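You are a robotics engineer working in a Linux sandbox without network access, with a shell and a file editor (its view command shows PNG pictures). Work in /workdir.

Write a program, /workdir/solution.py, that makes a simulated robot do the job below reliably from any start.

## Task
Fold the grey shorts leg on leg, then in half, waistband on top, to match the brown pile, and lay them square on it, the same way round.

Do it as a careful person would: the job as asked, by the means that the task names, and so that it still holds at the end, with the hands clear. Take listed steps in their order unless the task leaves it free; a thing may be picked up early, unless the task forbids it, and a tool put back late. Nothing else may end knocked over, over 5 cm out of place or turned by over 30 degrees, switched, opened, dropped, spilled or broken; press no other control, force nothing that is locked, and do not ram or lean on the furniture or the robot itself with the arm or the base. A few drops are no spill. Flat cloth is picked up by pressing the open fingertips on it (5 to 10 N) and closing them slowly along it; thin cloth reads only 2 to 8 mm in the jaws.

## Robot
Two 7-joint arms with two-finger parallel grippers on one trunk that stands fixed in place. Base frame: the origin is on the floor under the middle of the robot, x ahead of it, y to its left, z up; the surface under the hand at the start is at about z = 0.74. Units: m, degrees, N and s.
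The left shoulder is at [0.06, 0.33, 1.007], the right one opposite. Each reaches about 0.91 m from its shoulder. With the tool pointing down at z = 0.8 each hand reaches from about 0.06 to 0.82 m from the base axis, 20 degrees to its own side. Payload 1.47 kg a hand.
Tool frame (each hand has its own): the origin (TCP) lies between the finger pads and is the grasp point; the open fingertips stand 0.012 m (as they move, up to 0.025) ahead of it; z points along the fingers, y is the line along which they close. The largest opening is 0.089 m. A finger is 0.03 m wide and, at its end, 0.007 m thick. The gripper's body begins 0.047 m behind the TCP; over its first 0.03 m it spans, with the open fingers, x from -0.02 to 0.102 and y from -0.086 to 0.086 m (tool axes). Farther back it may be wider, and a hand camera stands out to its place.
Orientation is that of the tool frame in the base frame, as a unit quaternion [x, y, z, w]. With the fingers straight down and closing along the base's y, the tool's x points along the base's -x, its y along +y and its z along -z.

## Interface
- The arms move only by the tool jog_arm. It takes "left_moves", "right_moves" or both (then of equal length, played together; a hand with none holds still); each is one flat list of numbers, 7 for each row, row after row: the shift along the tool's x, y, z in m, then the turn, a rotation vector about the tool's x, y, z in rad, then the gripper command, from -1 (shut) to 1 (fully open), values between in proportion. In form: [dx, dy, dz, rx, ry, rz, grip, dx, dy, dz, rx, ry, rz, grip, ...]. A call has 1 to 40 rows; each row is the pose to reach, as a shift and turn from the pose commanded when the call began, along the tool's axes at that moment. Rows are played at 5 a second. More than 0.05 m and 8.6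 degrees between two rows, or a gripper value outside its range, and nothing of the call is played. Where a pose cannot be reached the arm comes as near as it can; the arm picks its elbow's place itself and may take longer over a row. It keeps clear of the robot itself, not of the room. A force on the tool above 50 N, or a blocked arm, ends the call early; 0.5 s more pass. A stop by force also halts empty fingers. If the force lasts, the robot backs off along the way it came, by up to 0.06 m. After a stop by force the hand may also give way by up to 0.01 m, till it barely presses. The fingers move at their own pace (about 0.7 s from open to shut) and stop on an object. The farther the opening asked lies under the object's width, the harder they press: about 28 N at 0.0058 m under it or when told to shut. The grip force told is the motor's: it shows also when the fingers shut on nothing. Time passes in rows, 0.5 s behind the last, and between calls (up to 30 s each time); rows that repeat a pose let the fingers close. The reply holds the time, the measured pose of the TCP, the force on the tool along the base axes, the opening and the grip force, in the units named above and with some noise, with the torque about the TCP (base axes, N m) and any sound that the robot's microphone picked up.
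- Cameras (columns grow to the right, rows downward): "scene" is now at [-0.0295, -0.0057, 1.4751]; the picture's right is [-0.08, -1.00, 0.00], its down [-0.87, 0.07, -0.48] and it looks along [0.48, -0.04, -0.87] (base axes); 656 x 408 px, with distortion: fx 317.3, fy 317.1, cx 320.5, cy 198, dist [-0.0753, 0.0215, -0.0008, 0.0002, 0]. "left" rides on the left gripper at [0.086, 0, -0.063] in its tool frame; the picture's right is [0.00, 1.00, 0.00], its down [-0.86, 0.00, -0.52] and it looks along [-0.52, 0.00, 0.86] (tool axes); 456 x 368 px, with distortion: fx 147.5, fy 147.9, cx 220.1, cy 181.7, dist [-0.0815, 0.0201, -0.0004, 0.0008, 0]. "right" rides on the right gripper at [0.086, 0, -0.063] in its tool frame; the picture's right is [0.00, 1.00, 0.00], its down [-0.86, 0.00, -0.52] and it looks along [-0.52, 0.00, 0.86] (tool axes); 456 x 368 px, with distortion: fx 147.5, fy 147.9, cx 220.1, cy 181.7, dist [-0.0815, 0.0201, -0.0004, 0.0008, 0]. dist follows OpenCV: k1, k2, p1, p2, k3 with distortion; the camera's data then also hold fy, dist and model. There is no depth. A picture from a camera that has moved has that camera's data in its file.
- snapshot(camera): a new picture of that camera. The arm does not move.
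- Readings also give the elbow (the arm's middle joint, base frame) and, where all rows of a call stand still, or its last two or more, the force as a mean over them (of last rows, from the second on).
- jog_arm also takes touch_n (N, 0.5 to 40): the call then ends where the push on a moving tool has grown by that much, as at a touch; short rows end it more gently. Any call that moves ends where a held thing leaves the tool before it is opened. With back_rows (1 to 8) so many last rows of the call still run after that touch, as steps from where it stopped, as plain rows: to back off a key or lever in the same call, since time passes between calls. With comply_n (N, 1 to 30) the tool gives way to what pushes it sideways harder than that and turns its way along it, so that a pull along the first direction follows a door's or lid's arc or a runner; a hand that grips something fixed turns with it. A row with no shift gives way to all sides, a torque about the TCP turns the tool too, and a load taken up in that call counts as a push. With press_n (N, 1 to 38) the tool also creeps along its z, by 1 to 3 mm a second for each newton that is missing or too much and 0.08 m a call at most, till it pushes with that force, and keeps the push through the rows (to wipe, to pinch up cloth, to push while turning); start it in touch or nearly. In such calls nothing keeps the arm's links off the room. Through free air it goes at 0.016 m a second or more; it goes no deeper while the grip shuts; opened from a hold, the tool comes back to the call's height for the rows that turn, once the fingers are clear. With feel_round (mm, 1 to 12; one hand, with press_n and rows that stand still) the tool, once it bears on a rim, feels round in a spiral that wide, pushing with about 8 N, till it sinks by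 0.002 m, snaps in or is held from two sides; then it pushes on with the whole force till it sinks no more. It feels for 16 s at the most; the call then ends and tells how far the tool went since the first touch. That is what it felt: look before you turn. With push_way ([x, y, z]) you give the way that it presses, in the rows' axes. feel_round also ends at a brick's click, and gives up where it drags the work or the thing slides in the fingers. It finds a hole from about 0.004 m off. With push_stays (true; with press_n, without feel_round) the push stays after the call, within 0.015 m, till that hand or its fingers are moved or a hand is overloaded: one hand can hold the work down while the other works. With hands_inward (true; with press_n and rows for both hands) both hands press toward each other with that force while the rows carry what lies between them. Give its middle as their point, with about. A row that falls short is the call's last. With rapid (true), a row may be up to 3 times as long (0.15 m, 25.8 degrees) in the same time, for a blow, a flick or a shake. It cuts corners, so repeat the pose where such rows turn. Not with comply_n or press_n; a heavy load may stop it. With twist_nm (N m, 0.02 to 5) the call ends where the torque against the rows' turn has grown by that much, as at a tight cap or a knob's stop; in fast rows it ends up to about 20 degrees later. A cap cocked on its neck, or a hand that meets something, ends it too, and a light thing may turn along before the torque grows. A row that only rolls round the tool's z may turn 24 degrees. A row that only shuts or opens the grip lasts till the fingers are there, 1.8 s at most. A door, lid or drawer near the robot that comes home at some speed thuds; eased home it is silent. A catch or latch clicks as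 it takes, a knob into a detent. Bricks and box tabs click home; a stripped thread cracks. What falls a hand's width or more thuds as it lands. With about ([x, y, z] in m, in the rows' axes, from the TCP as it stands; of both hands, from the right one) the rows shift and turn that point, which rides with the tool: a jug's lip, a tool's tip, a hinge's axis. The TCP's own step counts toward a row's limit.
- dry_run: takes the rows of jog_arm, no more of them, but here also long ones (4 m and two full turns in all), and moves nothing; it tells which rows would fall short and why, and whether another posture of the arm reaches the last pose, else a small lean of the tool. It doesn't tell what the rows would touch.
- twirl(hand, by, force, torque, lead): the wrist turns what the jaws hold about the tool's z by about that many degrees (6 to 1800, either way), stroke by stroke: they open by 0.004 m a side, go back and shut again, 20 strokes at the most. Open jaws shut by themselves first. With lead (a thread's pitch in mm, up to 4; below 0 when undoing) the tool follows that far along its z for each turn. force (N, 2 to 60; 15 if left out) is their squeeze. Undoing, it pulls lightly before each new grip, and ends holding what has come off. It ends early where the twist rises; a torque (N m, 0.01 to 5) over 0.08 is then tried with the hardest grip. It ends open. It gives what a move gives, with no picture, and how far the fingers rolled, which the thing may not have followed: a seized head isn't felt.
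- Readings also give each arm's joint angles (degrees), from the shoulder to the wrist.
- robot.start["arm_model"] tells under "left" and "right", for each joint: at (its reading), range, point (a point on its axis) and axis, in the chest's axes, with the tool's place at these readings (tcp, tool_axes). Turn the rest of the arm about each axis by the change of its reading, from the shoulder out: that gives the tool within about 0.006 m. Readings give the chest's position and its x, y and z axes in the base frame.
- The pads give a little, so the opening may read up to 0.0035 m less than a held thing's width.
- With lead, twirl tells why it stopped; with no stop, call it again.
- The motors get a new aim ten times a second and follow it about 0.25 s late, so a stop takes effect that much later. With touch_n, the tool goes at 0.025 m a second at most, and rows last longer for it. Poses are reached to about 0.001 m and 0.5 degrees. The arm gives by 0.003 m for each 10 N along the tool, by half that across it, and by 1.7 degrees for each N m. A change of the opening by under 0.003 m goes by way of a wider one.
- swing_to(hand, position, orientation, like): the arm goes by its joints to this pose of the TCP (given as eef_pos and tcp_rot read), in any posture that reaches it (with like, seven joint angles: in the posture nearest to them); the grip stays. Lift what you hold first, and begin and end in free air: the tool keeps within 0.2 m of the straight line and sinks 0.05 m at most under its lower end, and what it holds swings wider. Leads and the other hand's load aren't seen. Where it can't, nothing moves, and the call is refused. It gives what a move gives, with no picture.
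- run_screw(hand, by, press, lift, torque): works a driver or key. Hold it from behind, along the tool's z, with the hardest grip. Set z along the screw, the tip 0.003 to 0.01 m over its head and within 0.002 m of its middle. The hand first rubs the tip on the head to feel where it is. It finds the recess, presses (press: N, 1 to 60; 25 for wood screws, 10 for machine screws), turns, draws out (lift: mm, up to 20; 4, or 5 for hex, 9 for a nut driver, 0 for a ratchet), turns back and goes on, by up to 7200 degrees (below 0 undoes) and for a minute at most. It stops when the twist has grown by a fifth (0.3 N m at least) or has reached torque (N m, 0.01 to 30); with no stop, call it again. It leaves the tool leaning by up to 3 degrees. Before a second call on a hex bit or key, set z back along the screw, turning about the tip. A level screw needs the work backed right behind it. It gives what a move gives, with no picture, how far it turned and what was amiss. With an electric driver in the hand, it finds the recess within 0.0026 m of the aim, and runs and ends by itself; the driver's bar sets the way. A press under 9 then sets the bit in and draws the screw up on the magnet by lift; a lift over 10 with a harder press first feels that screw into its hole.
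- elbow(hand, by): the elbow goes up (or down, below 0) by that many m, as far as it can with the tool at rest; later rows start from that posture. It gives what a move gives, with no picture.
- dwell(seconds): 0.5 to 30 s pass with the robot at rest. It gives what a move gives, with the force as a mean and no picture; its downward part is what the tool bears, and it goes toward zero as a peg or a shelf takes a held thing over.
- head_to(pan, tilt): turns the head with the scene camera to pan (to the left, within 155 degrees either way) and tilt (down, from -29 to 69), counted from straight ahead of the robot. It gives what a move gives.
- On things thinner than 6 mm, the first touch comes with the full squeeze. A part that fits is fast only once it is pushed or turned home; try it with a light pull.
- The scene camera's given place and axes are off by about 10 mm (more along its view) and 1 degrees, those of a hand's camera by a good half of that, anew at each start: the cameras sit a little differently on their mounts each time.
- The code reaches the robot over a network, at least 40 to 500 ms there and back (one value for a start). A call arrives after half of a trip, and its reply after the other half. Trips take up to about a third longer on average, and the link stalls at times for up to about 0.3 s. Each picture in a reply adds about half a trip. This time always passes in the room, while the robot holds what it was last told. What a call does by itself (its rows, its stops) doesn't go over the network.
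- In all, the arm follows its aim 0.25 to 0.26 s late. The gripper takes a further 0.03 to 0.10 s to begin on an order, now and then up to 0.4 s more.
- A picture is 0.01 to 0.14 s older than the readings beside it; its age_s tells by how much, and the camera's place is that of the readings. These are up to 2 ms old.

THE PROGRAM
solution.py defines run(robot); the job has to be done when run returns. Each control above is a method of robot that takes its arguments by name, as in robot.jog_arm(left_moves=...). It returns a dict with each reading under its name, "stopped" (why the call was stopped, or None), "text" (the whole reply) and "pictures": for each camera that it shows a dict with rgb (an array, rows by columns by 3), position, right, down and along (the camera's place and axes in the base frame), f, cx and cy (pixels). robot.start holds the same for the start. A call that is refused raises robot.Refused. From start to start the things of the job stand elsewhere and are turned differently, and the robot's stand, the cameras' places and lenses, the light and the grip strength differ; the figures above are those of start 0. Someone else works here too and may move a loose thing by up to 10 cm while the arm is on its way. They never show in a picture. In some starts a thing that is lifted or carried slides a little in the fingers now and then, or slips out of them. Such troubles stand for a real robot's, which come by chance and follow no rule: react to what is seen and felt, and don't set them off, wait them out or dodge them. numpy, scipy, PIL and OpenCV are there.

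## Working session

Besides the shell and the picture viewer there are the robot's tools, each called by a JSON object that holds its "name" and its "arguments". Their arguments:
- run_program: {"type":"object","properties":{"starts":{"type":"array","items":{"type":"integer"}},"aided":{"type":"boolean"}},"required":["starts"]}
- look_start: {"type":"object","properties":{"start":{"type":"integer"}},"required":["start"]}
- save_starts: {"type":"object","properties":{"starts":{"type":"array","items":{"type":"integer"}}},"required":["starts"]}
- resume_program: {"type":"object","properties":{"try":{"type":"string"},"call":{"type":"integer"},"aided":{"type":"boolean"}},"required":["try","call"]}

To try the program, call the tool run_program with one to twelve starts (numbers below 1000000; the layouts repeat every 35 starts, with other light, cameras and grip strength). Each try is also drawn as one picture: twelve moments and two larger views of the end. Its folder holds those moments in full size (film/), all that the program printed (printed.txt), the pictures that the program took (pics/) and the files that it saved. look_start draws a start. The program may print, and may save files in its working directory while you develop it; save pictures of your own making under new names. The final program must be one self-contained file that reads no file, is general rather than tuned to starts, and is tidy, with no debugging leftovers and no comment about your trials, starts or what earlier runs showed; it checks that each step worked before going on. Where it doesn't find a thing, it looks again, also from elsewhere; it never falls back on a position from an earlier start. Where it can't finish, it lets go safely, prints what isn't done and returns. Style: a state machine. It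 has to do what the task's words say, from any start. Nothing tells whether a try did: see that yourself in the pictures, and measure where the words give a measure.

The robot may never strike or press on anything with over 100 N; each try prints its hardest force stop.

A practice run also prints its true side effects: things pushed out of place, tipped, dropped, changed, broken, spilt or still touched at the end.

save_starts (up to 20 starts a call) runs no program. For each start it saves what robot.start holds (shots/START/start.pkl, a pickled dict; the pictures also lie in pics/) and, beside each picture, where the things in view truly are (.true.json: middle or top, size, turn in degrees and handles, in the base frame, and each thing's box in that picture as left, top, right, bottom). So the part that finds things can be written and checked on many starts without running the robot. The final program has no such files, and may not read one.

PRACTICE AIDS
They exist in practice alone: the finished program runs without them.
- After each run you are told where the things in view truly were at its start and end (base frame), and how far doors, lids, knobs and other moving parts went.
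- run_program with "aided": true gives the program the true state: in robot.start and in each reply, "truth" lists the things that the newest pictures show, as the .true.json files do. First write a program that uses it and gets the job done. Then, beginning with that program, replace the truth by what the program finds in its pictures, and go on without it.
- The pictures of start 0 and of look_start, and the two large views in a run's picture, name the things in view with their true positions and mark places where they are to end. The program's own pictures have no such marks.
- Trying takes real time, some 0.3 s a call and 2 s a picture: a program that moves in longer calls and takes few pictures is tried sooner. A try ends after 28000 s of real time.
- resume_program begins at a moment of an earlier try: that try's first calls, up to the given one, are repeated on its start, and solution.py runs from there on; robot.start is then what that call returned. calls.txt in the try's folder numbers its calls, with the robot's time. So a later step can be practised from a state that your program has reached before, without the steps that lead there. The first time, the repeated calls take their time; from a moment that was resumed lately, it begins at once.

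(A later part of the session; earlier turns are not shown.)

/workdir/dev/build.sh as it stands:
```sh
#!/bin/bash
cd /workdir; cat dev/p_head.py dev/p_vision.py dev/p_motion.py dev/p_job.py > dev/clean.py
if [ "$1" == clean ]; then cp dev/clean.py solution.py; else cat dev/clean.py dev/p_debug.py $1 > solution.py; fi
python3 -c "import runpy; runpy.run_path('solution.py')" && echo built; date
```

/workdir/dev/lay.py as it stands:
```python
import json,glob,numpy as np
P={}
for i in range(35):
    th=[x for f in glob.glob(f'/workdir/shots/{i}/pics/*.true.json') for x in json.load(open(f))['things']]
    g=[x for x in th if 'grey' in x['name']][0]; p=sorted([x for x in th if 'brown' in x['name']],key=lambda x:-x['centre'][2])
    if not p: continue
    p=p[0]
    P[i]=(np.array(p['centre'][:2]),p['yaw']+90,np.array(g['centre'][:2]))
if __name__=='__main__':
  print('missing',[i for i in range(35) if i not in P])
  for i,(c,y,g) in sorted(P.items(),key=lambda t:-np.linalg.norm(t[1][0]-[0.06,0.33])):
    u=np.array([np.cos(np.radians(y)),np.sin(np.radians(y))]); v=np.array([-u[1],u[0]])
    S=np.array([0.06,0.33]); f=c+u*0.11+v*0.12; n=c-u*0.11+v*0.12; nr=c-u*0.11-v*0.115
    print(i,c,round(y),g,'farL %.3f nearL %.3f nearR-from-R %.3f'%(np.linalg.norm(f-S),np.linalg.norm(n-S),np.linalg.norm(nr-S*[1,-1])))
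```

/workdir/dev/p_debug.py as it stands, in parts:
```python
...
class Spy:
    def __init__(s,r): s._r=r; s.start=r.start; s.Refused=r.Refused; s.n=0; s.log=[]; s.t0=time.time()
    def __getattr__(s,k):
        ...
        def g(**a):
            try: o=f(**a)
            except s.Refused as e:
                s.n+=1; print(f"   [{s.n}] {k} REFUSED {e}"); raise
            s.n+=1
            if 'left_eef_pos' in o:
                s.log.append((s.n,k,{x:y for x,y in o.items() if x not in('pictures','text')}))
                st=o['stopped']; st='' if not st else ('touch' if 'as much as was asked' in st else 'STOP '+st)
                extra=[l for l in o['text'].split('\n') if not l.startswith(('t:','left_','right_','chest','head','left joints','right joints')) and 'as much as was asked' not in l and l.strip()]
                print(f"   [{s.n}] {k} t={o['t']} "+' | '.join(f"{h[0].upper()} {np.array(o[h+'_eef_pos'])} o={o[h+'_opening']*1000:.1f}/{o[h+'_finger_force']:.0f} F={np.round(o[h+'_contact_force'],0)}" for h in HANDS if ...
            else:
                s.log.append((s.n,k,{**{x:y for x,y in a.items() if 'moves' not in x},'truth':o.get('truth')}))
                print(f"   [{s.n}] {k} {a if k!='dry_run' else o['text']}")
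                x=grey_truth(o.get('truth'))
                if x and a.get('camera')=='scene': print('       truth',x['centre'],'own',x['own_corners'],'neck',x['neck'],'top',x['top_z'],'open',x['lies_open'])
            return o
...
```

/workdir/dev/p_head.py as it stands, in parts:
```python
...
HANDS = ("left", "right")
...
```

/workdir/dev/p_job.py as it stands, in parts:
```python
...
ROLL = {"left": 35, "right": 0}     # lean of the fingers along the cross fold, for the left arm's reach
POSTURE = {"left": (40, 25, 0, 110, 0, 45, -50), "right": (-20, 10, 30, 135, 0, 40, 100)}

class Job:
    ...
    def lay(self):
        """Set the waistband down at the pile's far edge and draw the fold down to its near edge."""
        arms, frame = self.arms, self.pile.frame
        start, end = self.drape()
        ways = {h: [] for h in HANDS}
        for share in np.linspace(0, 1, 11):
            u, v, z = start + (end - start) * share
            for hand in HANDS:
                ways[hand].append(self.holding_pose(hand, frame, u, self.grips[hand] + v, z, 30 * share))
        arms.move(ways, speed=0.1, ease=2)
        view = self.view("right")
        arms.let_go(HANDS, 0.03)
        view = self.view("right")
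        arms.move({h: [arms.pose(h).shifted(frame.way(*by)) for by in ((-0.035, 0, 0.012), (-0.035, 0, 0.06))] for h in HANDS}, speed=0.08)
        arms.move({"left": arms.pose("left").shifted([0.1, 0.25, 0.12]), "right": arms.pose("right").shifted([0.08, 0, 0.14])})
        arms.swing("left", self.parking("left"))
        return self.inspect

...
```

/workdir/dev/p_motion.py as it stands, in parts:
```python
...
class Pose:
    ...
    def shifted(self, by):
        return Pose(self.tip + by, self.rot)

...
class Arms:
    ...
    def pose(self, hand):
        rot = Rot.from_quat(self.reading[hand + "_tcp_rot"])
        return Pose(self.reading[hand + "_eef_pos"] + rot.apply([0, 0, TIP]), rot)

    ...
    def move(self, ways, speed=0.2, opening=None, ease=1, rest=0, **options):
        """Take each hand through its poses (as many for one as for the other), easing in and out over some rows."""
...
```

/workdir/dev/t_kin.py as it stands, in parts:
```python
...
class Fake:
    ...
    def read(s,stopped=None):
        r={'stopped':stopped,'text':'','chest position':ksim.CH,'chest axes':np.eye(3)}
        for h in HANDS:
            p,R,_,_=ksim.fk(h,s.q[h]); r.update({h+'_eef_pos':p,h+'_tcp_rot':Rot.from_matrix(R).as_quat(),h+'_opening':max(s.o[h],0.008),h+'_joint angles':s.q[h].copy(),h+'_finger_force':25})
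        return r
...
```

```bash
cd /workdir; python3 - <<'E'
j=open('dev/p_job.py').read()
j=j.replace("z, 30 * share))\n        arms.move(ways, speed=0.1","z, PITCH[hand] * share))\n        arms.move(ways, speed=0.1")
j=j.replace("POSTURE = {",'PITCH = {"left": 0, "right": 20}    # their lean away from the robot as they lay it down\nPOSTURE = {')
j=j.replace('''for by in ((-0.035, 0, 0.012), (-0.035, 0, 0.06))] for h in HANDS}, speed=0.08)
        arms.move({"left": arms.pose("left").shifted([0.1, 0.25, 0.12]), "right": arms.pose("right").shifted([0.08, 0, 0.14])})
''','''for by in ((-0.035, 0, 0.004), (-0.035, 0, 0.04))] for h in HANDS}, speed=0.06)
        arms.move({"left": arms.pose("left").shifted([0.04, 0.06, 0.1]), "right": arms.pose("right").shifted([0.06, 0, 0.1])})
''')
open('dev/p_job.py','w').write(j)
d=open('dev/p_debug.py').read()
d=d.replace("            s.n+=1\n            if 'left_eef","""            s.n+=1
            t=o.get('truth'); t=(t['things'] if isinstance(t,dict) else t) or []
            for x in t:
                if 'grey' not in x['name']:
                    key=(x['name'],round(x['centre'][2],2)); old=s.seen.get(key)
                    if old is None or np.linalg.norm(np.subtract(old,x['centre']))>0.003:
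                        print('       THING' if old is None else '       MOVED',x['name'],x['centre'],x.get('yaw')); s.seen[key]=x['centre']
            if 'left_eef""").replace("s.log=[];","s.log=[]; s.seen={};")
open('dev/p_debug.py','w').write(d)
E
python3 dev/t_kin.py 2; dev/build.sh
```

```text
18 take_m: L60(j7) R44(j4) e0/0 g129:75 | lift: L60(j4) R44(j4) e0/0 g129:75 | carry: L44(j4) R55(j4) e0/0 g115:73 | lay: L44(j4) R55(j4) e0/0 g72:30 [113.   0.] [-69.  19.  19. 123.  22.  34.   4.]
32 take_m: L52(j7) R46(j4) e0/0 g129:75 | lift: L54(j7) R46(j4) e0/0 g129:75 | carry: L49(j4) R55(j4) e0/0 g128:73 | lay: L49(j4) R52(j4) e0/0 g120:30 [113.   0.] [-68.  18.  25. 127.  21.  29.  10.]
5 take_m: L52(j7) R46(j4) e0/0 g129:75 | lift: L54(j7) R46(j4) e0/0 g129:75 | carry: L45(j4) R57(j4) e0/0 g129:75 | lay: L45(j4) R30(j4) e0/0 g131:74 [96. 17.] [-55.   3.  15. 146.  38.  17.  20.]
25 take_m: L52(j7) R46(j4) e0/0 g129:75 | lift: L54(j7) R46(j4) e0/0 g129:75 | carry: L45(j4) R72(j4) e0/0 g129:75 | lay: L45(j4) R14(j4) e0/0 g133:75 [92. 21.] [-37.  -9.  -4. 161.  39.  12.  29.]
4 take_m: L52(j7) R46(j4) e0/0 g129:75 | lift: L54(j7) R46(j4) e0/0 g129:75 | carry: L45(j4) R61(j4) e0/0 g129:75 | lay: L46(j4) R26(j4) e0/0 g131:74 [113.   0.] [-51.  -0.  11. 150.  41.  17.  17.]
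30 take_m: L52(j7) R46(j4) e0/0 g129:75 | lift: L54(j7) R46(j4) e0/0 g129:75 | carry: L53(j4) R72(j4) e0/0 g127:73 | lay: L53(j4) R43(j4) e0/0 g58:30 [113.   0.] [-60.   9.   9. 137.  34.  32.  -7.]
24 take_m: L53(j7) R55(j7) e0/0 g129:75 | lift: L54(j7) R55(j7) e0/0 g129:75 | carry: L47(j4) R66(j4) e0/0 g129:75 | lay: L47(j4) R16(j4) e0/0 g132:75 [113.   0.] [-37.  -6.   9. 159.  39.  10.  37.]
34 take_m: L47(j7) R49(j4) e0/0 g129:75 | lift: L48(j7) R49(j4) e0/0 g129:75 | carry: L55(j4) R71(j7) e0/0 g129:75 | lay: L56(j4) R35(j4) e0/0 g101:40 [113.   0.] [-54.   4.  12. 144.  38.  27.  -2.]
16 take_m: L52(j7) R46(j4) e0/0 g129:75 | lift: L54(j7) R46(j4) e0/0 g129:75 | carry: L52(j4) R71(j4) e0/0 g129:75 | lay: L52(j4) R14(j4) e0/0 g97:50 [113.   0.] [-39. -14. -15. 164.  35.  20.   8.]
33 take_m: L47(j7) R49(j4) e0/0 g129:75 | lift: L48(j7) R49(j4) e0/0 g129:75 | carry: L55(j4) R71(j7) e0/0 g129:75 | lay: L56(j4) R19(j4) e0/0 g90:50 [113.   0.] [-39.  -9.  -6. 158.  40.  24.   0.]
28 take_m: L42(j7) R46(j7) e0/0 g129:75 | lift: L44(j7) R47(j7) e0/0 g129:75 | carry: L57(j4) R63(j7) e0/0 g129:75 | lay: L58(j4) R13(j4) e0/0 g129:75 [113.   0.] [-30. -11.   2. 163.  44.  17.  15.]
built
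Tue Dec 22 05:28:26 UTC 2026
```

{"name": "run_program", "arguments": {"starts": [25,28,18,19,2,30,16,5,0,1,3,6], "aided": true}}

```text
start 25: the program ran to its end; ended at 145 s after 68 calls; force stops 0; side effects: none; picture: runs/012_start25/film.png
truly, at the start (base frame, m): grey work shorts middle [0.503, 0.02, 0.743], its own corners (two of the hem, then the upper outer ends) [[0.244, 0.32, 0.746], [0.288, -0.313, 0.746], [0.758, -0.161, 0.747], [0.73, 0.231, 0.751]], the middle of its top edge [0.744, 0.037, 0.742], 100% lying open; folded brown shorts middle [0.472, -0.528, 0.764], turned -107.0 degrees
truly, at the end (base frame, m): grey work shorts middle [0.448, -0.483, 0.781], its own corners (two of the hem, then the upper outer ends) [[0.45, -0.648, 0.773], [0.467, -0.667, 0.774], [0.582, -0.573, 0.774], [0.585, -0.562, 0.798]], the middle of its top edge [0.628, -0.388, 0.779], 31% lying open; folded brown shorts middle [0.472, -0.528, 0.764], turned -107.0 degrees; folded brown shorts middle [0.479, -0.524, 0.748], turned -110.0 degrees
=[0. 0. 0.] 
   [48] snapshot {'camera': 'scene'}
       truth [0.512, -0.115, 0.746] own [[0.295, -0.297, 0.759], [0.289, -0.312, 0.742], [0.758, -0.156, 0.743], [0.743, -0.148, 0.764]] neck [0.743, 0.032, 0.757] top 0.771 open 0.51
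   [49] jog_arm t=108.4 L [0.483 0.005 0.765] o=85.1/1 F=[-0.  0.  1.] touch
   [50] jog_arm t=111.0 R [ 0.492 -0.229  0.759] o=85.4/1 F=[-1. -0.  2.] touch
   [51] jog_arm t=116.1 L [0.486 0.005 0.773] o=10.3/26 F=[ 3.  0. 10.] | R [ 0.493 -0.228  0.771] o=11.7/28 F=[-0.  2.  7.] 
lift
   [52] jog_arm t=119.7 L [0.487 0.004 1.059] o=9.5/23 F=[-0. -0. -2.] | R [ 0.495 -0.227  1.067] o=11.0/27 F=[-1.  1. -1.] 
   [53] snapshot {'camera': 'scene'}
       truth [0.487, -0.12, 0.946] own [[0.462, -0.284, 0.876], [0.485, -0.301, 0.859], [0.486, -0.178, 0.801], [0.511, -0.165, 0.813]] neck [0.52, 0.003, 0.81] top 1.072 open 0.08
   [54] snapshot {'camera': 'right'}
carry
   [55] jog_arm t=125.8 L [ 0.595 -0.388  1.053] o=8.3/19 F=[-0.  0. -2.] | R [ 0.538 -0.614  1.068] o=11.0/27 F=[-0.  0. -1.] 
   [56] snapshot {'camera': 'scene'}
       truth [0.583, -0.511, 0.952] own [[0.492, -0.65, 0.874], [0.509, -0.675, 0.857], [0.578, -0.561, 0.805], [0.608, -0.552, 0.822]] neck [0.692, -0.417, 0.839] top 1.073 open 0.09
   [57] snapshot {'camera': 'right'}
lay
   [58] jog_arm t=131.3 L [ 0.412 -0.352  0.818] o=7.9/20 F=[-0.  1.  3.] | R [ 0.333 -0.571  0.819] o=11.0/28 F=[ 1. -1. -0.] 
   [59] snapshot {'camera': 'right'}
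   [60] jog_arm t=132.9 L [ 0.412 -0.351  0.815] o=30.2/0 F=[-0.  0.  0.] | R [ 0.333 -0.571  0.819] o=30.4/0 F=[ 0. -0. -0.] 
   [61] snapshot {'camera': 'right'}
   [62] jog_arm t=135.2 L [ 0.379 -0.34   0.857] o=30.2/0 F=[ 0. -1.  1.] | R [ 0.298 -0.56   0.858] o=30.4/0 F=[0. 0. 0.] 
   [63] jog_arm t=136.9 L [ 0.418 -0.281  0.957] o=30.2/0 F=[-1. -0. -0.] | R [ 0.359 -0.56   0.959] o=30.4/0 F=[-0. -0. -1.] 
   [64] swing_to t=139.1 L [0.52  0.271 1.106] o=30.2/0 F=[ 0. -0.  0.] | R [ 0.359 -0.559  0.959] o=30.4/0 F=[-1.  0. -1.] 
inspect
   [65] swing_to t=141.2 L [0.52  0.27  1.105] o=30.2/0 F=[0. 0. 0.] | R [ 0.406 -0.499  1.082] o=30.4/0 F=[-0.  0.  0.] 
   [66] jog_arm t=142.5 R [ 0.406 -0.499  1.082] o=88.9/0 F=[ 0.  0. -1.] 
   [67] snapshot {'camera': 'right'}
  0.278 x 0.311 m on a pile of 0.273 x 0.303 m, -21 mm along, 12 mm across, turned by 3 degrees
   [68] swing_to t=145.1 L [0.52  0.27  1.105] o=30.2/0 F=[ 0. -0.  1.] | R [ 0.52  -0.272  1.105] o=88.9/0 F=[ 0.  1. -1.] 
done
real time 1140.1341843605042

start 28: the program ran to its end; ended at 163 s after 68 calls; force stops 1, the hardest at 50 N; side effects: none; picture: runs/012_start28/film.png
truly, at the start (base frame, m): grey work shorts middle [0.503, 0.12, 0.743], its own corners (two of the hem, then the upper outer ends) [[0.243, 0.42, 0.746], [0.288, -0.213, 0.746], [0.758, -0.061, 0.747], [0.73, 0.331, 0.751]], the middle of its top edge [0.744, 0.137, 0.742], 100% lying open; folded brown shorts middle [0.467, -0.395, 0.764], turned -84.0 degrees; folded brown shorts middle [0.472, -0.388, 0.748], turned -86.0 degrees
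truly, at the end (base frame, m): grey work shorts middle [0.434, -0.372, 0.783], its own corners (two of the hem, then the upper outer ends) [[0.488, -0.521, 0.773], [0.536, -0.526, 0.78], [0.58, -0.403, 0.774], [0.586, -0.411, 0.792]], the middle of its top edge [0.565, -0.228, 0.795], 31% lying open; folded brown shorts middle [0.467, -0.395, 0.764], turned -84.0 degrees; folded brown shorts middle [0.472, -0.388, 0.748], turned -86.0 degrees
t=130.2 L [0.487 0.094 0.773] o=11.4/22 F=[-0. -1. 10.] | R [ 0.503 -0.136  0.77 ] o=10.0/21 F=[-1.  2.  7.]  stops so far: 1, the hardest at 50 N
lift
   [52] jog_arm t=134.1 L [0.49  0.094 1.06 ] o=10.6/20 F=[ 0.  0. -1.] | R [ 0.503 -0.137  1.067] o=8.8/19 F=[0. 0. 0.]  stops so far: 1, the hardest at 50 N
   [53] snapshot {'camera': 'scene'}
       truth [0.503, -0.031, 0.948] own [[0.455, -0.183, 0.869], [0.508, -0.194, 0.853], [0.511, -0.077, 0.804], [0.554, -0.092, 0.826]] neck [0.541, 0.09, 0.814] top 1.078 open 0.09
   [54] snapshot {'camera': 'right'}
carry
   [55] jog_arm t=140.1 L [ 0.567 -0.238  1.066] o=10.6/19 F=[-1. -0. -0.] | R [ 0.589 -0.467  1.07 ] o=8.8/18 F=[-0.  0. -2.]  stops so far: 1, the hardest at 50 N
   [56] snapshot {'camera': 'scene'}
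       truth [0.58, -0.36, 0.952] own [[0.538, -0.513, 0.872], [0.591, -0.522, 0.855], [0.583, -0.404, 0.807], [0.626, -0.418, 0.826]] neck [0.609, -0.238, 0.818] top 1.081 open 0.08
   [57] snapshot {'camera': 'right'}
lay
   [58] jog_arm t=146.3 L [ 0.357 -0.256  0.815] o=11.2/20 F=[ 1. -2.  1.] | R [ 0.369 -0.488  0.817] o=8.3/18 F=[ 0.  0. -0.]  stops so far: 1, the hardest at 50 N
   [59] snapshot {'camera': 'right'}
   [60] jog_arm t=148.4 L [ 0.356 -0.256  0.814] o=30.0/0 F=[-0.  0. -1.] | R [ 0.369 -0.487  0.817] o=29.6/0 F=[-0.  1.  0.]  stops so far: 1, the hardest at 50 N
   [61] snapshot {'camera': 'right'}
   [62] jog_arm t=151.4 L [ 0.323 -0.26   0.854] o=30.0/0 F=[-0.  0.  0.] | R [ 0.335 -0.491  0.857] o=29.6/0 F=[ 0. -0.  0.]  stops so far: 1, the hardest at 50 N
   [63] jog_arm t=153.3 L [ 0.363 -0.199  0.954] o=30.0/0 F=[-0.  0.  0.] | R [ 0.395 -0.49   0.957] o=29.6/0 F=[ 1.  0. -0.]  stops so far: 1, the hardest at 50 N
   [64] swing_to t=156.4 L [0.52  0.27  1.105] o=30.0/0 F=[-1. -1. -0.] | R [ 0.395 -0.49   0.957] o=29.6/0 F=[1. 0. 0.]  stops so far: 1, the hardest at 50 N
inspect
   [65] swing_to t=158.7 L [0.52  0.27  1.105] o=30.0/0 F=[ 1. -1.  0.] | R [ 0.396 -0.396  1.081] o=29.6/0 F=[ 0.  0. -1.]  stops so far: 1, the hardest at 50 N
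   [66] jog_arm t=160.2 R [ 0.396 -0.396  1.081] o=88.6/0 F=[-0.  0.  0.]  stops so far: 1, the hardest at 50 N
   [67] snapshot {'camera': 'right'}
  0.274 x 0.315 m on a pile of 0.274 x 0.303 m, -18 mm along, 5 mm across, turned by 1 degrees
   [68] swing_to t=162.6 L [0.52  0.27  1.105] o=30.0/0 F=[-0.  1.  0.] | R [ 0.52  -0.269  1.104] o=88.6/0 F=[ 0.  0. -0.]  stops so far: 1, the hardest at 50 N
done
real time 1193.7695667743683

start 18: the program ran to its end; ended at 176 s after 68 calls; force stops 0; side effects: none; picture: runs/012_start18/film.png
truly, at the start (base frame, m): grey work shorts middle [0.503, -0.03, 0.743], its own corners (two of the hem, then the upper outer ends) [[0.244, 0.27, 0.746], [0.288, -0.363, 0.746], [0.758, -0.211, 0.747], [0.73, 0.181, 0.751]], the middle of its top edge [0.744, -0.013, 0.742], 100% lying open; folded brown shorts middle [0.494, -0.59, 0.764], turned -74.0 degrees; folded brown shorts middle [0.497, -0.583, 0.748], turned -77.0 degrees
truly, at the end (base frame, m): grey work shorts middle [0.472, -0.573, 0.782], its own corners (two of the hem, then the upper outer ends) [[0.559, -0.702, 0.773], [0.579, -0.712, 0.774], [0.645, -0.586, 0.774], [0.626, -0.585, 0.797]], the middle of its top edge [0.587, -0.408, 0.791], 31% lying open
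0.  0.] 
   [48] snapshot {'camera': 'scene'}
       truth [0.511, -0.167, 0.746] own [[0.293, -0.344, 0.759], [0.289, -0.364, 0.742], [0.758, -0.208, 0.744], [0.742, -0.206, 0.764]] neck [0.743, -0.022, 0.757] top 0.77 open 0.51
   [49] jog_arm t=124.7 L [ 0.478 -0.049  0.764] o=85.0/0 F=[0. 0. 2.] touch
   [50] jog_arm t=127.5 R [ 0.491 -0.284  0.759] o=85.3/0 F=[ 0. -1.  2.] touch
   [51] jog_arm t=139.8 L [ 0.479 -0.048  0.773] o=8.9/26 F=[-1. -1.  9.] | R [ 0.493 -0.283  0.769] o=7.6/13 F=[0. 1. 7.] 
lift
   [52] jog_arm t=144.6 L [ 0.48  -0.048  1.061] o=8.1/25 F=[ 0.  0. -2.] | R [ 0.492 -0.283  1.067] o=7.4/12 F=[ 0.  1. -1.] 
   [53] snapshot {'camera': 'scene'}
       truth [0.487, -0.176, 0.945] own [[0.458, -0.323, 0.87], [0.475, -0.338, 0.861], [0.505, -0.238, 0.795], [0.53, -0.235, 0.821]] neck [0.532, -0.059, 0.805] top 1.078 open 0.09
   [54] snapshot {'camera': 'right'}
carry
   [55] jog_arm t=152.1 L [ 0.558 -0.418  1.053] o=7.7/24 F=[ 1. -2. -1.] | R [ 0.625 -0.646  1.071] o=7.4/11 F=[ 0.  0. -2.] 
   [56] snapshot {'camera': 'scene'}
       truth [0.602, -0.542, 0.953] own [[0.603, -0.698, 0.875], [0.634, -0.707, 0.866], [0.635, -0.594, 0.801], [0.649, -0.58, 0.828]] neck [0.661, -0.425, 0.832] top 1.082 open 0.09
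   [57] snapshot {'camera': 'right'}
lay
   [58] jog_arm t=158.6 L [ 0.361 -0.473  0.813] o=7.7/23 F=[ 0. -0.  2.] | R [ 0.414 -0.7    0.818] o=7.2/12 F=[ 0. -1.  1.] 
   [59] snapshot {'camera': 'right'}
   [60] jog_arm t=160.9 L [ 0.361 -0.473  0.811] o=29.4/0 F=[-0. -0. -0.] | R [ 0.413 -0.7    0.817] o=30.3/0 F=[-0. -0. -0.] 
   [61] snapshot {'camera': 'right'}
   [62] jog_arm t=164.0 L [ 0.327 -0.481  0.851] o=29.4/0 F=[-0. -1. -0.] | R [ 0.379 -0.71   0.858] o=30.3/0 F=[ 1.  0. -0.] 
   [63] jog_arm t=165.9 L [ 0.367 -0.422  0.952] o=29.4/0 F=[ 0.  0. -0.] | R [ 0.439 -0.709  0.957] o=30.3/0 F=[ 0.  1. -0.] 
   [64] swing_to t=168.4 L [0.52  0.271 1.106] o=29.4/0 F=[ 0.  0. -1.] | R [ 0.439 -0.709  0.957] o=30.3/0 F=[-1. -0.  0.] 
inspect
   [65] swing_to t=170.7 L [0.519 0.27  1.105] o=29.4/0 F=[-1. -1.  0.] | R [ 0.423 -0.603  1.081] o=30.3/0 F=[ 0. -0.  0.] 
   [66] jog_arm t=172.7 R [ 0.423 -0.603  1.081] o=88.5/0 F=[ 1. -0.  0.] 
   [67] snapshot {'camera': 'right'}
  0.290 x 0.300 m on a pile of 0.276 x 0.306 m, -3 mm along, 1 mm across, turned by 0 degrees
   [68] swing_to t=175.7 L [0.52  0.27  1.105] o=29.4/0 F=[-0.  1. -1.] | R [ 0.52  -0.269  1.104] o=88.5/0 F=[-0. -0.  1.] 
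done
real time 1247.7064790725708

start 19: the program ran to its end; ended at 139 s after 68 calls; force stops 0; side effects: none; picture: runs/012_start19/film.png
truly, at the start (base frame, m): grey work shorts middle [0.503, -0.08, 0.743], its own corners (two of the hem, then the upper outer ends) [[0.244, 0.22, 0.746], [0.288, -0.413, 0.746], [0.758, -0.261, 0.747], [0.73, 0.131, 0.751]], the middle of its top edge [0.744, -0.063, 0.742], 100% lying open
truly, at the end (base frame, m): grey work shorts middle [0.392, -0.557, 0.779], its own corners (two of the hem, then the upper outer ends) [[0.408, -0.693, 0.773], [0.454, -0.724, 0.774], [0.537, -0.618, 0.774], [0.536, -0.621, 0.794]], the middle of its top edge [0.552, -0.44, 0.771], 30% lying open; blue wash basket middle [0.76, 0.43, 0.78], turned -90.0 degrees
 F=[1. 0. 1.] 
   [48] snapshot {'camera': 'scene'}
       truth [0.514, -0.223, 0.746] own [[0.298, -0.411, 0.756], [0.29, -0.413, 0.742], [0.758, -0.255, 0.743], [0.745, -0.257, 0.763]] neck [0.743, -0.079, 0.76] top 0.772 open 0.5
   [49] jog_arm t=103.7 L [ 0.482 -0.111  0.766] o=84.9/0 F=[ 1. -1. -0.] touch
   [50] jog_arm t=106.2 R [ 0.497 -0.338  0.759] o=85.0/0 F=[-1. -0.  1.] touch
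   [51] jog_arm t=112.2 L [ 0.484 -0.112  0.773] o=8.7/25 F=[ 1. -1.  8.] | R [ 0.499 -0.337  0.773] o=9.0/24 F=[1. 1. 8.] 
lift
   [52] jog_arm t=115.8 L [ 0.484 -0.112  1.06 ] o=7.4/23 F=[-0.  0. -1.] | R [ 0.499 -0.338  1.067] o=8.4/24 F=[-0.  0. -1.] 
   [53] snapshot {'camera': 'scene'}
       truth [0.49, -0.229, 0.95] own [[0.463, -0.378, 0.873], [0.508, -0.401, 0.861], [0.483, -0.282, 0.809], [0.513, -0.28, 0.819]] neck [0.514, -0.103, 0.813] top 1.078 open 0.07
   [54] snapshot {'camera': 'right'}
carry
   [55] jog_arm t=121.2 L [ 0.532 -0.431  1.054] o=7.0/22 F=[-0. -1. -0.] | R [ 0.507 -0.655  1.072] o=8.4/25 F=[ 1.  1. -1.] 
   [56] snapshot {'camera': 'scene'}
       truth [0.535, -0.551, 0.96] own [[0.466, -0.685, 0.879], [0.499, -0.724, 0.868], [0.541, -0.596, 0.817], [0.566, -0.592, 0.834]] neck [0.639, -0.452, 0.849] top 1.084 open 0.09
   [57] snapshot {'camera': 'right'}
lay
   [58] jog_arm t=126.4 L [ 0.347 -0.445  0.817] o=7.0/22 F=[-1. -0.  3.] | R [ 0.298 -0.666  0.818] o=8.4/25 F=[2. 3. 1.] 
   [59] snapshot {'camera': 'right'}
   [60] jog_arm t=127.9 L [ 0.348 -0.444  0.815] o=30.0/0 F=[-1.  1.  1.] | R [ 0.299 -0.667  0.818] o=30.2/0 F=[0. 0. 0.] 
   [61] snapshot {'camera': 'right'}
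   [62] jog_arm t=130.1 L [ 0.314 -0.438  0.854] o=30.0/0 F=[-0. -1. -0.] | R [ 0.265 -0.661  0.858] o=30.2/0 F=[-1.  0. -0.] 
   [63] jog_arm t=131.8 L [ 0.352 -0.378  0.954] o=30.0/0 F=[0. 0. 0.] | R [ 0.324 -0.66   0.958] o=30.2/0 F=[ 0. -0.  0.] 
   [64] swing_to t=133.7 L [0.52  0.271 1.106] o=30.0/0 F=[0. 0. 0.] | R [ 0.324 -0.66   0.957] o=30.2/0 F=[ 0.  0. -0.] 
inspect
   [65] swing_to t=135.7 L [0.52  0.27  1.105] o=30.0/0 F=[-0. -0. -0.] | R [ 0.377 -0.59   1.082] o=30.2/0 F=[ 0. -0. -1.] 
   [66] jog_arm t=136.9 R [ 0.377 -0.59   1.081] o=88.8/0 F=[-1.  1. -0.] 
   [67] snapshot {'camera': 'right'}
  0.272 x 0.295 m on a pile of 0.275 x 0.304 m, -43 mm along, 20 mm across, turned by 5 degrees
   [68] swing_to t=138.6 L [0.52  0.27  1.105] o=30.0/0 F=[-1.  1.  0.] | R [ 0.52  -0.268  1.105] o=88.8/0 F=[ 0. -0.  0.] 
not done
real time 1150.9781424999237

start 2: the program ran to its end; ended at 140 s after 68 calls; force stops 0; side effects: none; picture: runs/012_start2/film.png
truly, at the start (base frame, m): grey work shorts middle [0.553, 0.07, 0.743], its own corners (two of the hem, then the upper outer ends) [[0.294, 0.37, 0.746], [0.338, -0.263, 0.746], [0.808, -0.111, 0.747], [0.78, 0.281, 0.751]], the middle of its top edge [0.794, 0.087, 0.742], 100% lying open
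truly, at the end (base frame, m): grey work shorts middle [0.564, -0.449, 0.781], its own corners (two of the hem, then the upper outer ends) [[0.597, -0.61, 0.775], [0.637, -0.626, 0.774], [0.723, -0.481, 0.774], [0.719, -0.492, 0.789]], the middle of its top edge [0.707, -0.304, 0.789], 31% lying open; folded brown shorts middle [0.588, -0.477, 0.764], turned -88.0 degrees; folded brown shorts middle [0.594, -0.47, 0.748], turned -91.0 degrees
5] o=84.7/0 F=[1. 0. 1.] 
   [48] snapshot {'camera': 'scene'}
       truth [0.565, -0.069, 0.746] own [[0.347, -0.256, 0.748], [0.34, -0.263, 0.742], [0.81, -0.108, 0.743], [0.797, -0.105, 0.761]] neck [0.795, 0.077, 0.758] top 0.769 open 0.51
   [49] jog_arm t=103.8 L [0.533 0.047 0.766] o=84.7/0 F=[0. 0. 1.] touch
   [50] jog_arm t=106.2 R [ 0.545 -0.185  0.759] o=84.7/1 F=[-0. -0.  2.] touch
   [51] jog_arm t=113.4 L [0.536 0.047 0.774] o=11.6/21 F=[ 0. -2. 11.] | R [ 0.546 -0.184  0.77 ] o=10.7/26 F=[-0. -1.  7.] 
lift
   [52] jog_arm t=117.0 L [0.536 0.047 1.059] o=7.9/24 F=[-0. -1. -1.] | R [ 0.548 -0.183  1.067] o=10.6/25 F=[-0.  1. -1.] 
   [53] snapshot {'camera': 'scene'}
       truth [0.54, -0.073, 0.944] own [[0.519, -0.228, 0.876], [0.552, -0.251, 0.865], [0.535, -0.12, 0.791], [0.566, -0.121, 0.808]] neck [0.569, 0.06, 0.807] top 1.076 open 0.08
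   [54] snapshot {'camera': 'right'}
carry
   [55] jog_arm t=122.7 L [ 0.673 -0.323  1.052] o=7.3/23 F=[-2. -1. -2.] | R [ 0.686 -0.553  1.073] o=10.6/25 F=[-0.  0. -1.] 
   [56] snapshot {'camera': 'scene'}
       truth [0.701, -0.445, 0.955] own [[0.656, -0.597, 0.884], [0.686, -0.628, 0.873], [0.705, -0.481, 0.802], [0.734, -0.481, 0.821]] neck [0.778, -0.316, 0.839] top 1.08 open 0.1
   [57] snapshot {'camera': 'right'}
lay
   [58] jog_arm t=127.7 L [ 0.486 -0.335  0.818] o=7.1/22 F=[1. 0. 3.] | R [ 0.476 -0.565  0.819] o=10.6/26 F=[-1.  0.  1.] 
   [59] snapshot {'camera': 'right'}
   [60] jog_arm t=129.0 L [ 0.485 -0.335  0.817] o=30.0/0 F=[-0.  1.  0.] | R [ 0.476 -0.565  0.819] o=29.7/1 F=[0. 1. 0.] 
   [61] snapshot {'camera': 'right'}
   [62] jog_arm t=131.1 L [ 0.45  -0.336  0.857] o=29.6/0 F=[ 0. -0. -0.] | R [ 0.444 -0.566  0.859] o=29.7/0 F=[ 0. -1. -1.] 
   [63] jog_arm t=132.7 L [ 0.491 -0.275  0.957] o=29.6/0 F=[1. 0. 0.] | R [ 0.502 -0.566  0.956] o=29.7/0 F=[-1. -0. -0.] 
   [64] swing_to t=134.6 L [0.519 0.271 1.105] o=29.6/0 F=[0. 0. 1.] | R [ 0.502 -0.566  0.956] o=29.7/0 F=[ 0. -0.  0.] 
inspect
   [65] swing_to t=136.6 L [0.52  0.27  1.105] o=29.6/0 F=[-0. -0. -1.] | R [ 0.518 -0.473  1.083] o=29.7/0 F=[-0. -0. -0.] 
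   [66] jog_arm t=137.8 R [ 0.518 -0.473  1.081] o=88.6/0 F=[ 0. -0. -0.] 
   [67] snapshot {'camera': 'right'}
  0.283 x 0.320 m on a pile of 0.273 x 0.303 m, -11 mm along, 6 mm across, turned by 2 degrees
   [68] swing_to t=140.0 L [0.52  0.27  1.105] o=29.6/0 F=[-1. -1. -0.] | R [ 0.52  -0.271  1.105] o=88.6/0 F=[ 0. -1.  1.] 
done
real time 1062.6716187000275

start 30: the program ran to its end; ended at 169 s after 68 calls; force stops 0; side effects: none; picture: runs/012_start30/film.png
truly, at the start (base frame, m): grey work shorts middle [0.503, 0.02, 0.743], its own corners (two of the hem, then the upper outer ends) [[0.244, 0.32, 0.746], [0.288, -0.313, 0.746], [0.758, -0.161, 0.747], [0.73, 0.231, 0.751]], the middle of its top edge [0.744, 0.037, 0.742], 100% lying open; folded brown shorts middle [0.45, -0.534, 0.764], turned -72.0 degrees; folded brown shorts middle [0.454, -0.527, 0.748], turned -75.0 degrees
truly, at the end (base frame, m): grey work shorts middle [0.425, -0.516, 0.782], its own corners (two of the hem, then the upper outer ends) [[0.511, -0.647, 0.773], [0.554, -0.645, 0.783], [0.542, -0.519, 0.775], [0.582, -0.514, 0.79]], the middle of its top edge [0.524, -0.345, 0.796], 32% lying open; folded brown shorts middle [0.45, -0.534, 0.764], turned -72.0 degrees; folded brown shorts middle [0.454, -0.527, 0.748], turned -75.0 degrees
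. -1.  0.] 
   [48] snapshot {'camera': 'scene'}
       truth [0.513, -0.132, 0.745] own [[0.292, -0.323, 0.753], [0.292, -0.315, 0.742], [0.758, -0.155, 0.744], [0.737, -0.173, 0.758]] neck [0.742, 0.007, 0.763] top 0.767 open 0.53
   [49] jog_arm t=124.7 L [ 0.482 -0.013  0.765] o=85.0/1 F=[-0. -1.  2.] touch
   [50] jog_arm t=127.5 R [ 0.494 -0.237  0.759] o=85.2/1 F=[-0.  0.  3.] touch
   [51] jog_arm t=134.8 L [ 0.485 -0.014  0.772] o=9.5/28 F=[ 1. -2.  9.] | R [ 0.494 -0.237  0.77 ] o=12.0/22 F=[-1. -0.  6.] 
lift
   [52] jog_arm t=138.7 L [ 0.485 -0.014  1.058] o=9.2/27 F=[-0.  0. -1.] | R [ 0.495 -0.236  1.066] o=11.5/20 F=[ 1.  1. -2.] 
   [53] snapshot {'camera': 'scene'}
       truth [0.494, -0.137, 0.944] own [[0.463, -0.291, 0.868], [0.511, -0.297, 0.86], [0.5, -0.17, 0.789], [0.541, -0.187, 0.817]] neck [0.554, -0.018, 0.816] top 1.075 open 0.09
   [54] snapshot {'camera': 'right'}
carry
   [55] jog_arm t=145.2 L [ 0.515 -0.365  1.063] o=9.2/26 F=[-0. -0. -1.] | R [ 0.579 -0.579  1.068] o=11.0/20 F=[-0.  0. -2.] 
   [56] snapshot {'camera': 'scene'}
       truth [0.551, -0.482, 0.949] own [[0.55, -0.639, 0.872], [0.601, -0.634, 0.861], [0.55, -0.515, 0.792], [0.598, -0.521, 0.817]] neck [0.571, -0.353, 0.82] top 1.077 open 0.08
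   [57] snapshot {'camera': 'right'}
lay
   [58] jog_arm t=151.7 L [ 0.318 -0.424  0.815] o=9.2/27 F=[0. 0. 2.] | R [ 0.37  -0.636  0.819] o=11.0/21 F=[ 0. -0.  0.] 
   [59] snapshot {'camera': 'right'}
   [60] jog_arm t=154.0 L [ 0.317 -0.423  0.814] o=30.2/0 F=[-0.  1. -0.] | R [ 0.37  -0.636  0.819] o=30.4/0 F=[-1. -0. -0.] 
   [61] snapshot {'camera': 'right'}
   [62] jog_arm t=157.2 L [ 0.284 -0.432  0.855] o=30.2/0 F=[0. 0. 0.] | R [ 0.335 -0.646  0.859] o=30.4/0 F=[0. 0. 0.] 
   [63] jog_arm t=159.2 L [ 0.322 -0.374  0.953] o=30.2/0 F=[-1.  0.  0.] | R [ 0.396 -0.644  0.959] o=30.4/0 F=[-1.  0.  0.] 
   [64] swing_to t=161.5 L [0.519 0.271 1.105] o=30.2/0 F=[-1.  0. -0.] | R [ 0.397 -0.643  0.959] o=30.4/0 F=[-0. -0.  0.] 
inspect
   [65] swing_to t=163.9 L [0.52  0.27  1.105] o=30.2/0 F=[ 1.  0. -0.] | R [ 0.379 -0.551  1.081] o=30.4/0 F=[ 0. -1.  1.] 
   [66] jog_arm t=165.5 R [ 0.379 -0.551  1.081] o=88.6/0 F=[ 0. -0.  1.] 
   [67] snapshot {'camera': 'right'}
  0.277 x 0.319 m on a pile of 0.272 x 0.302 m, -4 mm along, 0 mm across, turned by 2 degrees
   [68] swing_to t=169.2 L [0.52  0.27  1.105] o=30.2/0 F=[ 1. -0.  0.] | R [ 0.519 -0.271  1.106] o=88.6/0 F=[-0.  0.  0.] 
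done
real time 1228.5366156101227

start 16: the program ran to its end; ended at 143 s after 68 calls; force stops 0; side effects: none; picture: runs/012_start16/film.png
truly, at the start (base frame, m): grey work shorts middle [0.503, 0.02, 0.743], its own corners (two of the hem, then the upper outer ends) [[0.244, 0.32, 0.746], [0.288, -0.313, 0.746], [0.758, -0.161, 0.747], [0.73, 0.231, 0.751]], the middle of its top edge [0.744, 0.037, 0.742], 100% lying open; folded brown shorts middle [0.39, -0.505, 0.764], turned -94.0 degrees; folded brown shorts middle [0.396, -0.499, 0.748], turned -97.0 degrees
truly, at the end (base frame, m): grey work shorts middle [0.366, -0.474, 0.783], its own corners (two of the hem, then the upper outer ends) [[0.422, -0.638, 0.773], [0.43, -0.662, 0.787], [0.507, -0.536, 0.775], [0.512, -0.531, 0.795]], the middle of its top edge [0.524, -0.347, 0.79], 31% lying open; folded brown shorts middle [0.39, -0.505, 0.764], turned -94.0 degrees; folded brown shorts middle [0.396, -0.499, 0.748], turned -97.0 degrees
 1. -0.  0.] 
   [48] snapshot {'camera': 'scene'}
       truth [0.513, -0.116, 0.746] own [[0.296, -0.296, 0.76], [0.29, -0.314, 0.742], [0.759, -0.157, 0.743], [0.747, -0.152, 0.765]] neck [0.744, 0.03, 0.757] top 0.771 open 0.51
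   [49] jog_arm t=107.3 L [0.482 0.002 0.764] o=85.3/0 F=[-1.  0.  1.] touch
   [50] jog_arm t=109.8 R [ 0.495 -0.23   0.759] o=85.0/1 F=[-2. -0.  3.] touch
   [51] jog_arm t=114.8 L [0.484 0.004 0.772] o=10.1/26 F=[ 2. -0.  9.] | R [ 0.495 -0.23   0.77 ] o=8.4/28 F=[-1.  0.  6.] 
lift
   [52] jog_arm t=119.1 L [0.485 0.004 1.06 ] o=9.4/23 F=[-0.  0. -2.] | R [ 0.496 -0.231  1.065] o=7.7/28 F=[-0.  1. -1.] 
   [53] snapshot {'camera': 'scene'}
       truth [0.489, -0.121, 0.947] own [[0.477, -0.282, 0.869], [0.503, -0.299, 0.862], [0.493, -0.168, 0.792], [0.523, -0.17, 0.816]] neck [0.521, 0.007, 0.812] top 1.077 open 0.08
   [54] snapshot {'camera': 'right'}
carry
   [55] jog_arm t=124.2 L [ 0.51  -0.364  1.062] o=8.6/23 F=[-0.  0. -0.] | R [ 0.497 -0.599  1.072] o=7.7/28 F=[-1.  0. -2.] 
   [56] snapshot {'camera': 'scene'}
       truth [0.506, -0.49, 0.953] own [[0.472, -0.648, 0.876], [0.494, -0.669, 0.869], [0.514, -0.536, 0.799], [0.535, -0.541, 0.823]] neck [0.576, -0.378, 0.824] top 1.083 open 0.08
   [57] snapshot {'camera': 'right'}
lay
   [58] jog_arm t=129.3 L [ 0.308 -0.346  0.816] o=9.2/24 F=[ 2. -1.  2.] | R [ 0.279 -0.576  0.816] o=7.7/28 F=[0. 0. 1.] 
   [59] snapshot {'camera': 'right'}
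   [60] jog_arm t=130.8 L [ 0.307 -0.346  0.814] o=30.6/0 F=[ 0. -0.  1.] | R [ 0.279 -0.576  0.815] o=30.0/0 F=[ 0. -1. -0.] 
   [61] snapshot {'camera': 'right'}
   [62] jog_arm t=133.0 L [ 0.272 -0.343  0.854] o=30.1/0 F=[-0. -1.  0.] | R [ 0.244 -0.573  0.855] o=30.0/0 F=[ 0. -0. -0.] 
   [63] jog_arm t=135.4 L [ 0.313 -0.285  0.954] o=30.1/0 F=[0. 0. 0.] | R [ 0.303 -0.573  0.955] o=30.0/0 F=[-1. -0.  1.] 
   [64] swing_to t=137.4 L [0.52  0.271 1.105] o=30.1/0 F=[-0.  2.  0.] | R [ 0.303 -0.573  0.956] o=30.0/0 F=[-1. -0.  1.] 
inspect
   [65] swing_to t=139.2 L [0.52  0.27  1.105] o=30.1/0 F=[ 0. -0.  1.] | R [ 0.32  -0.492  1.081] o=30.0/0 F=[ 1.  0. -0.] 
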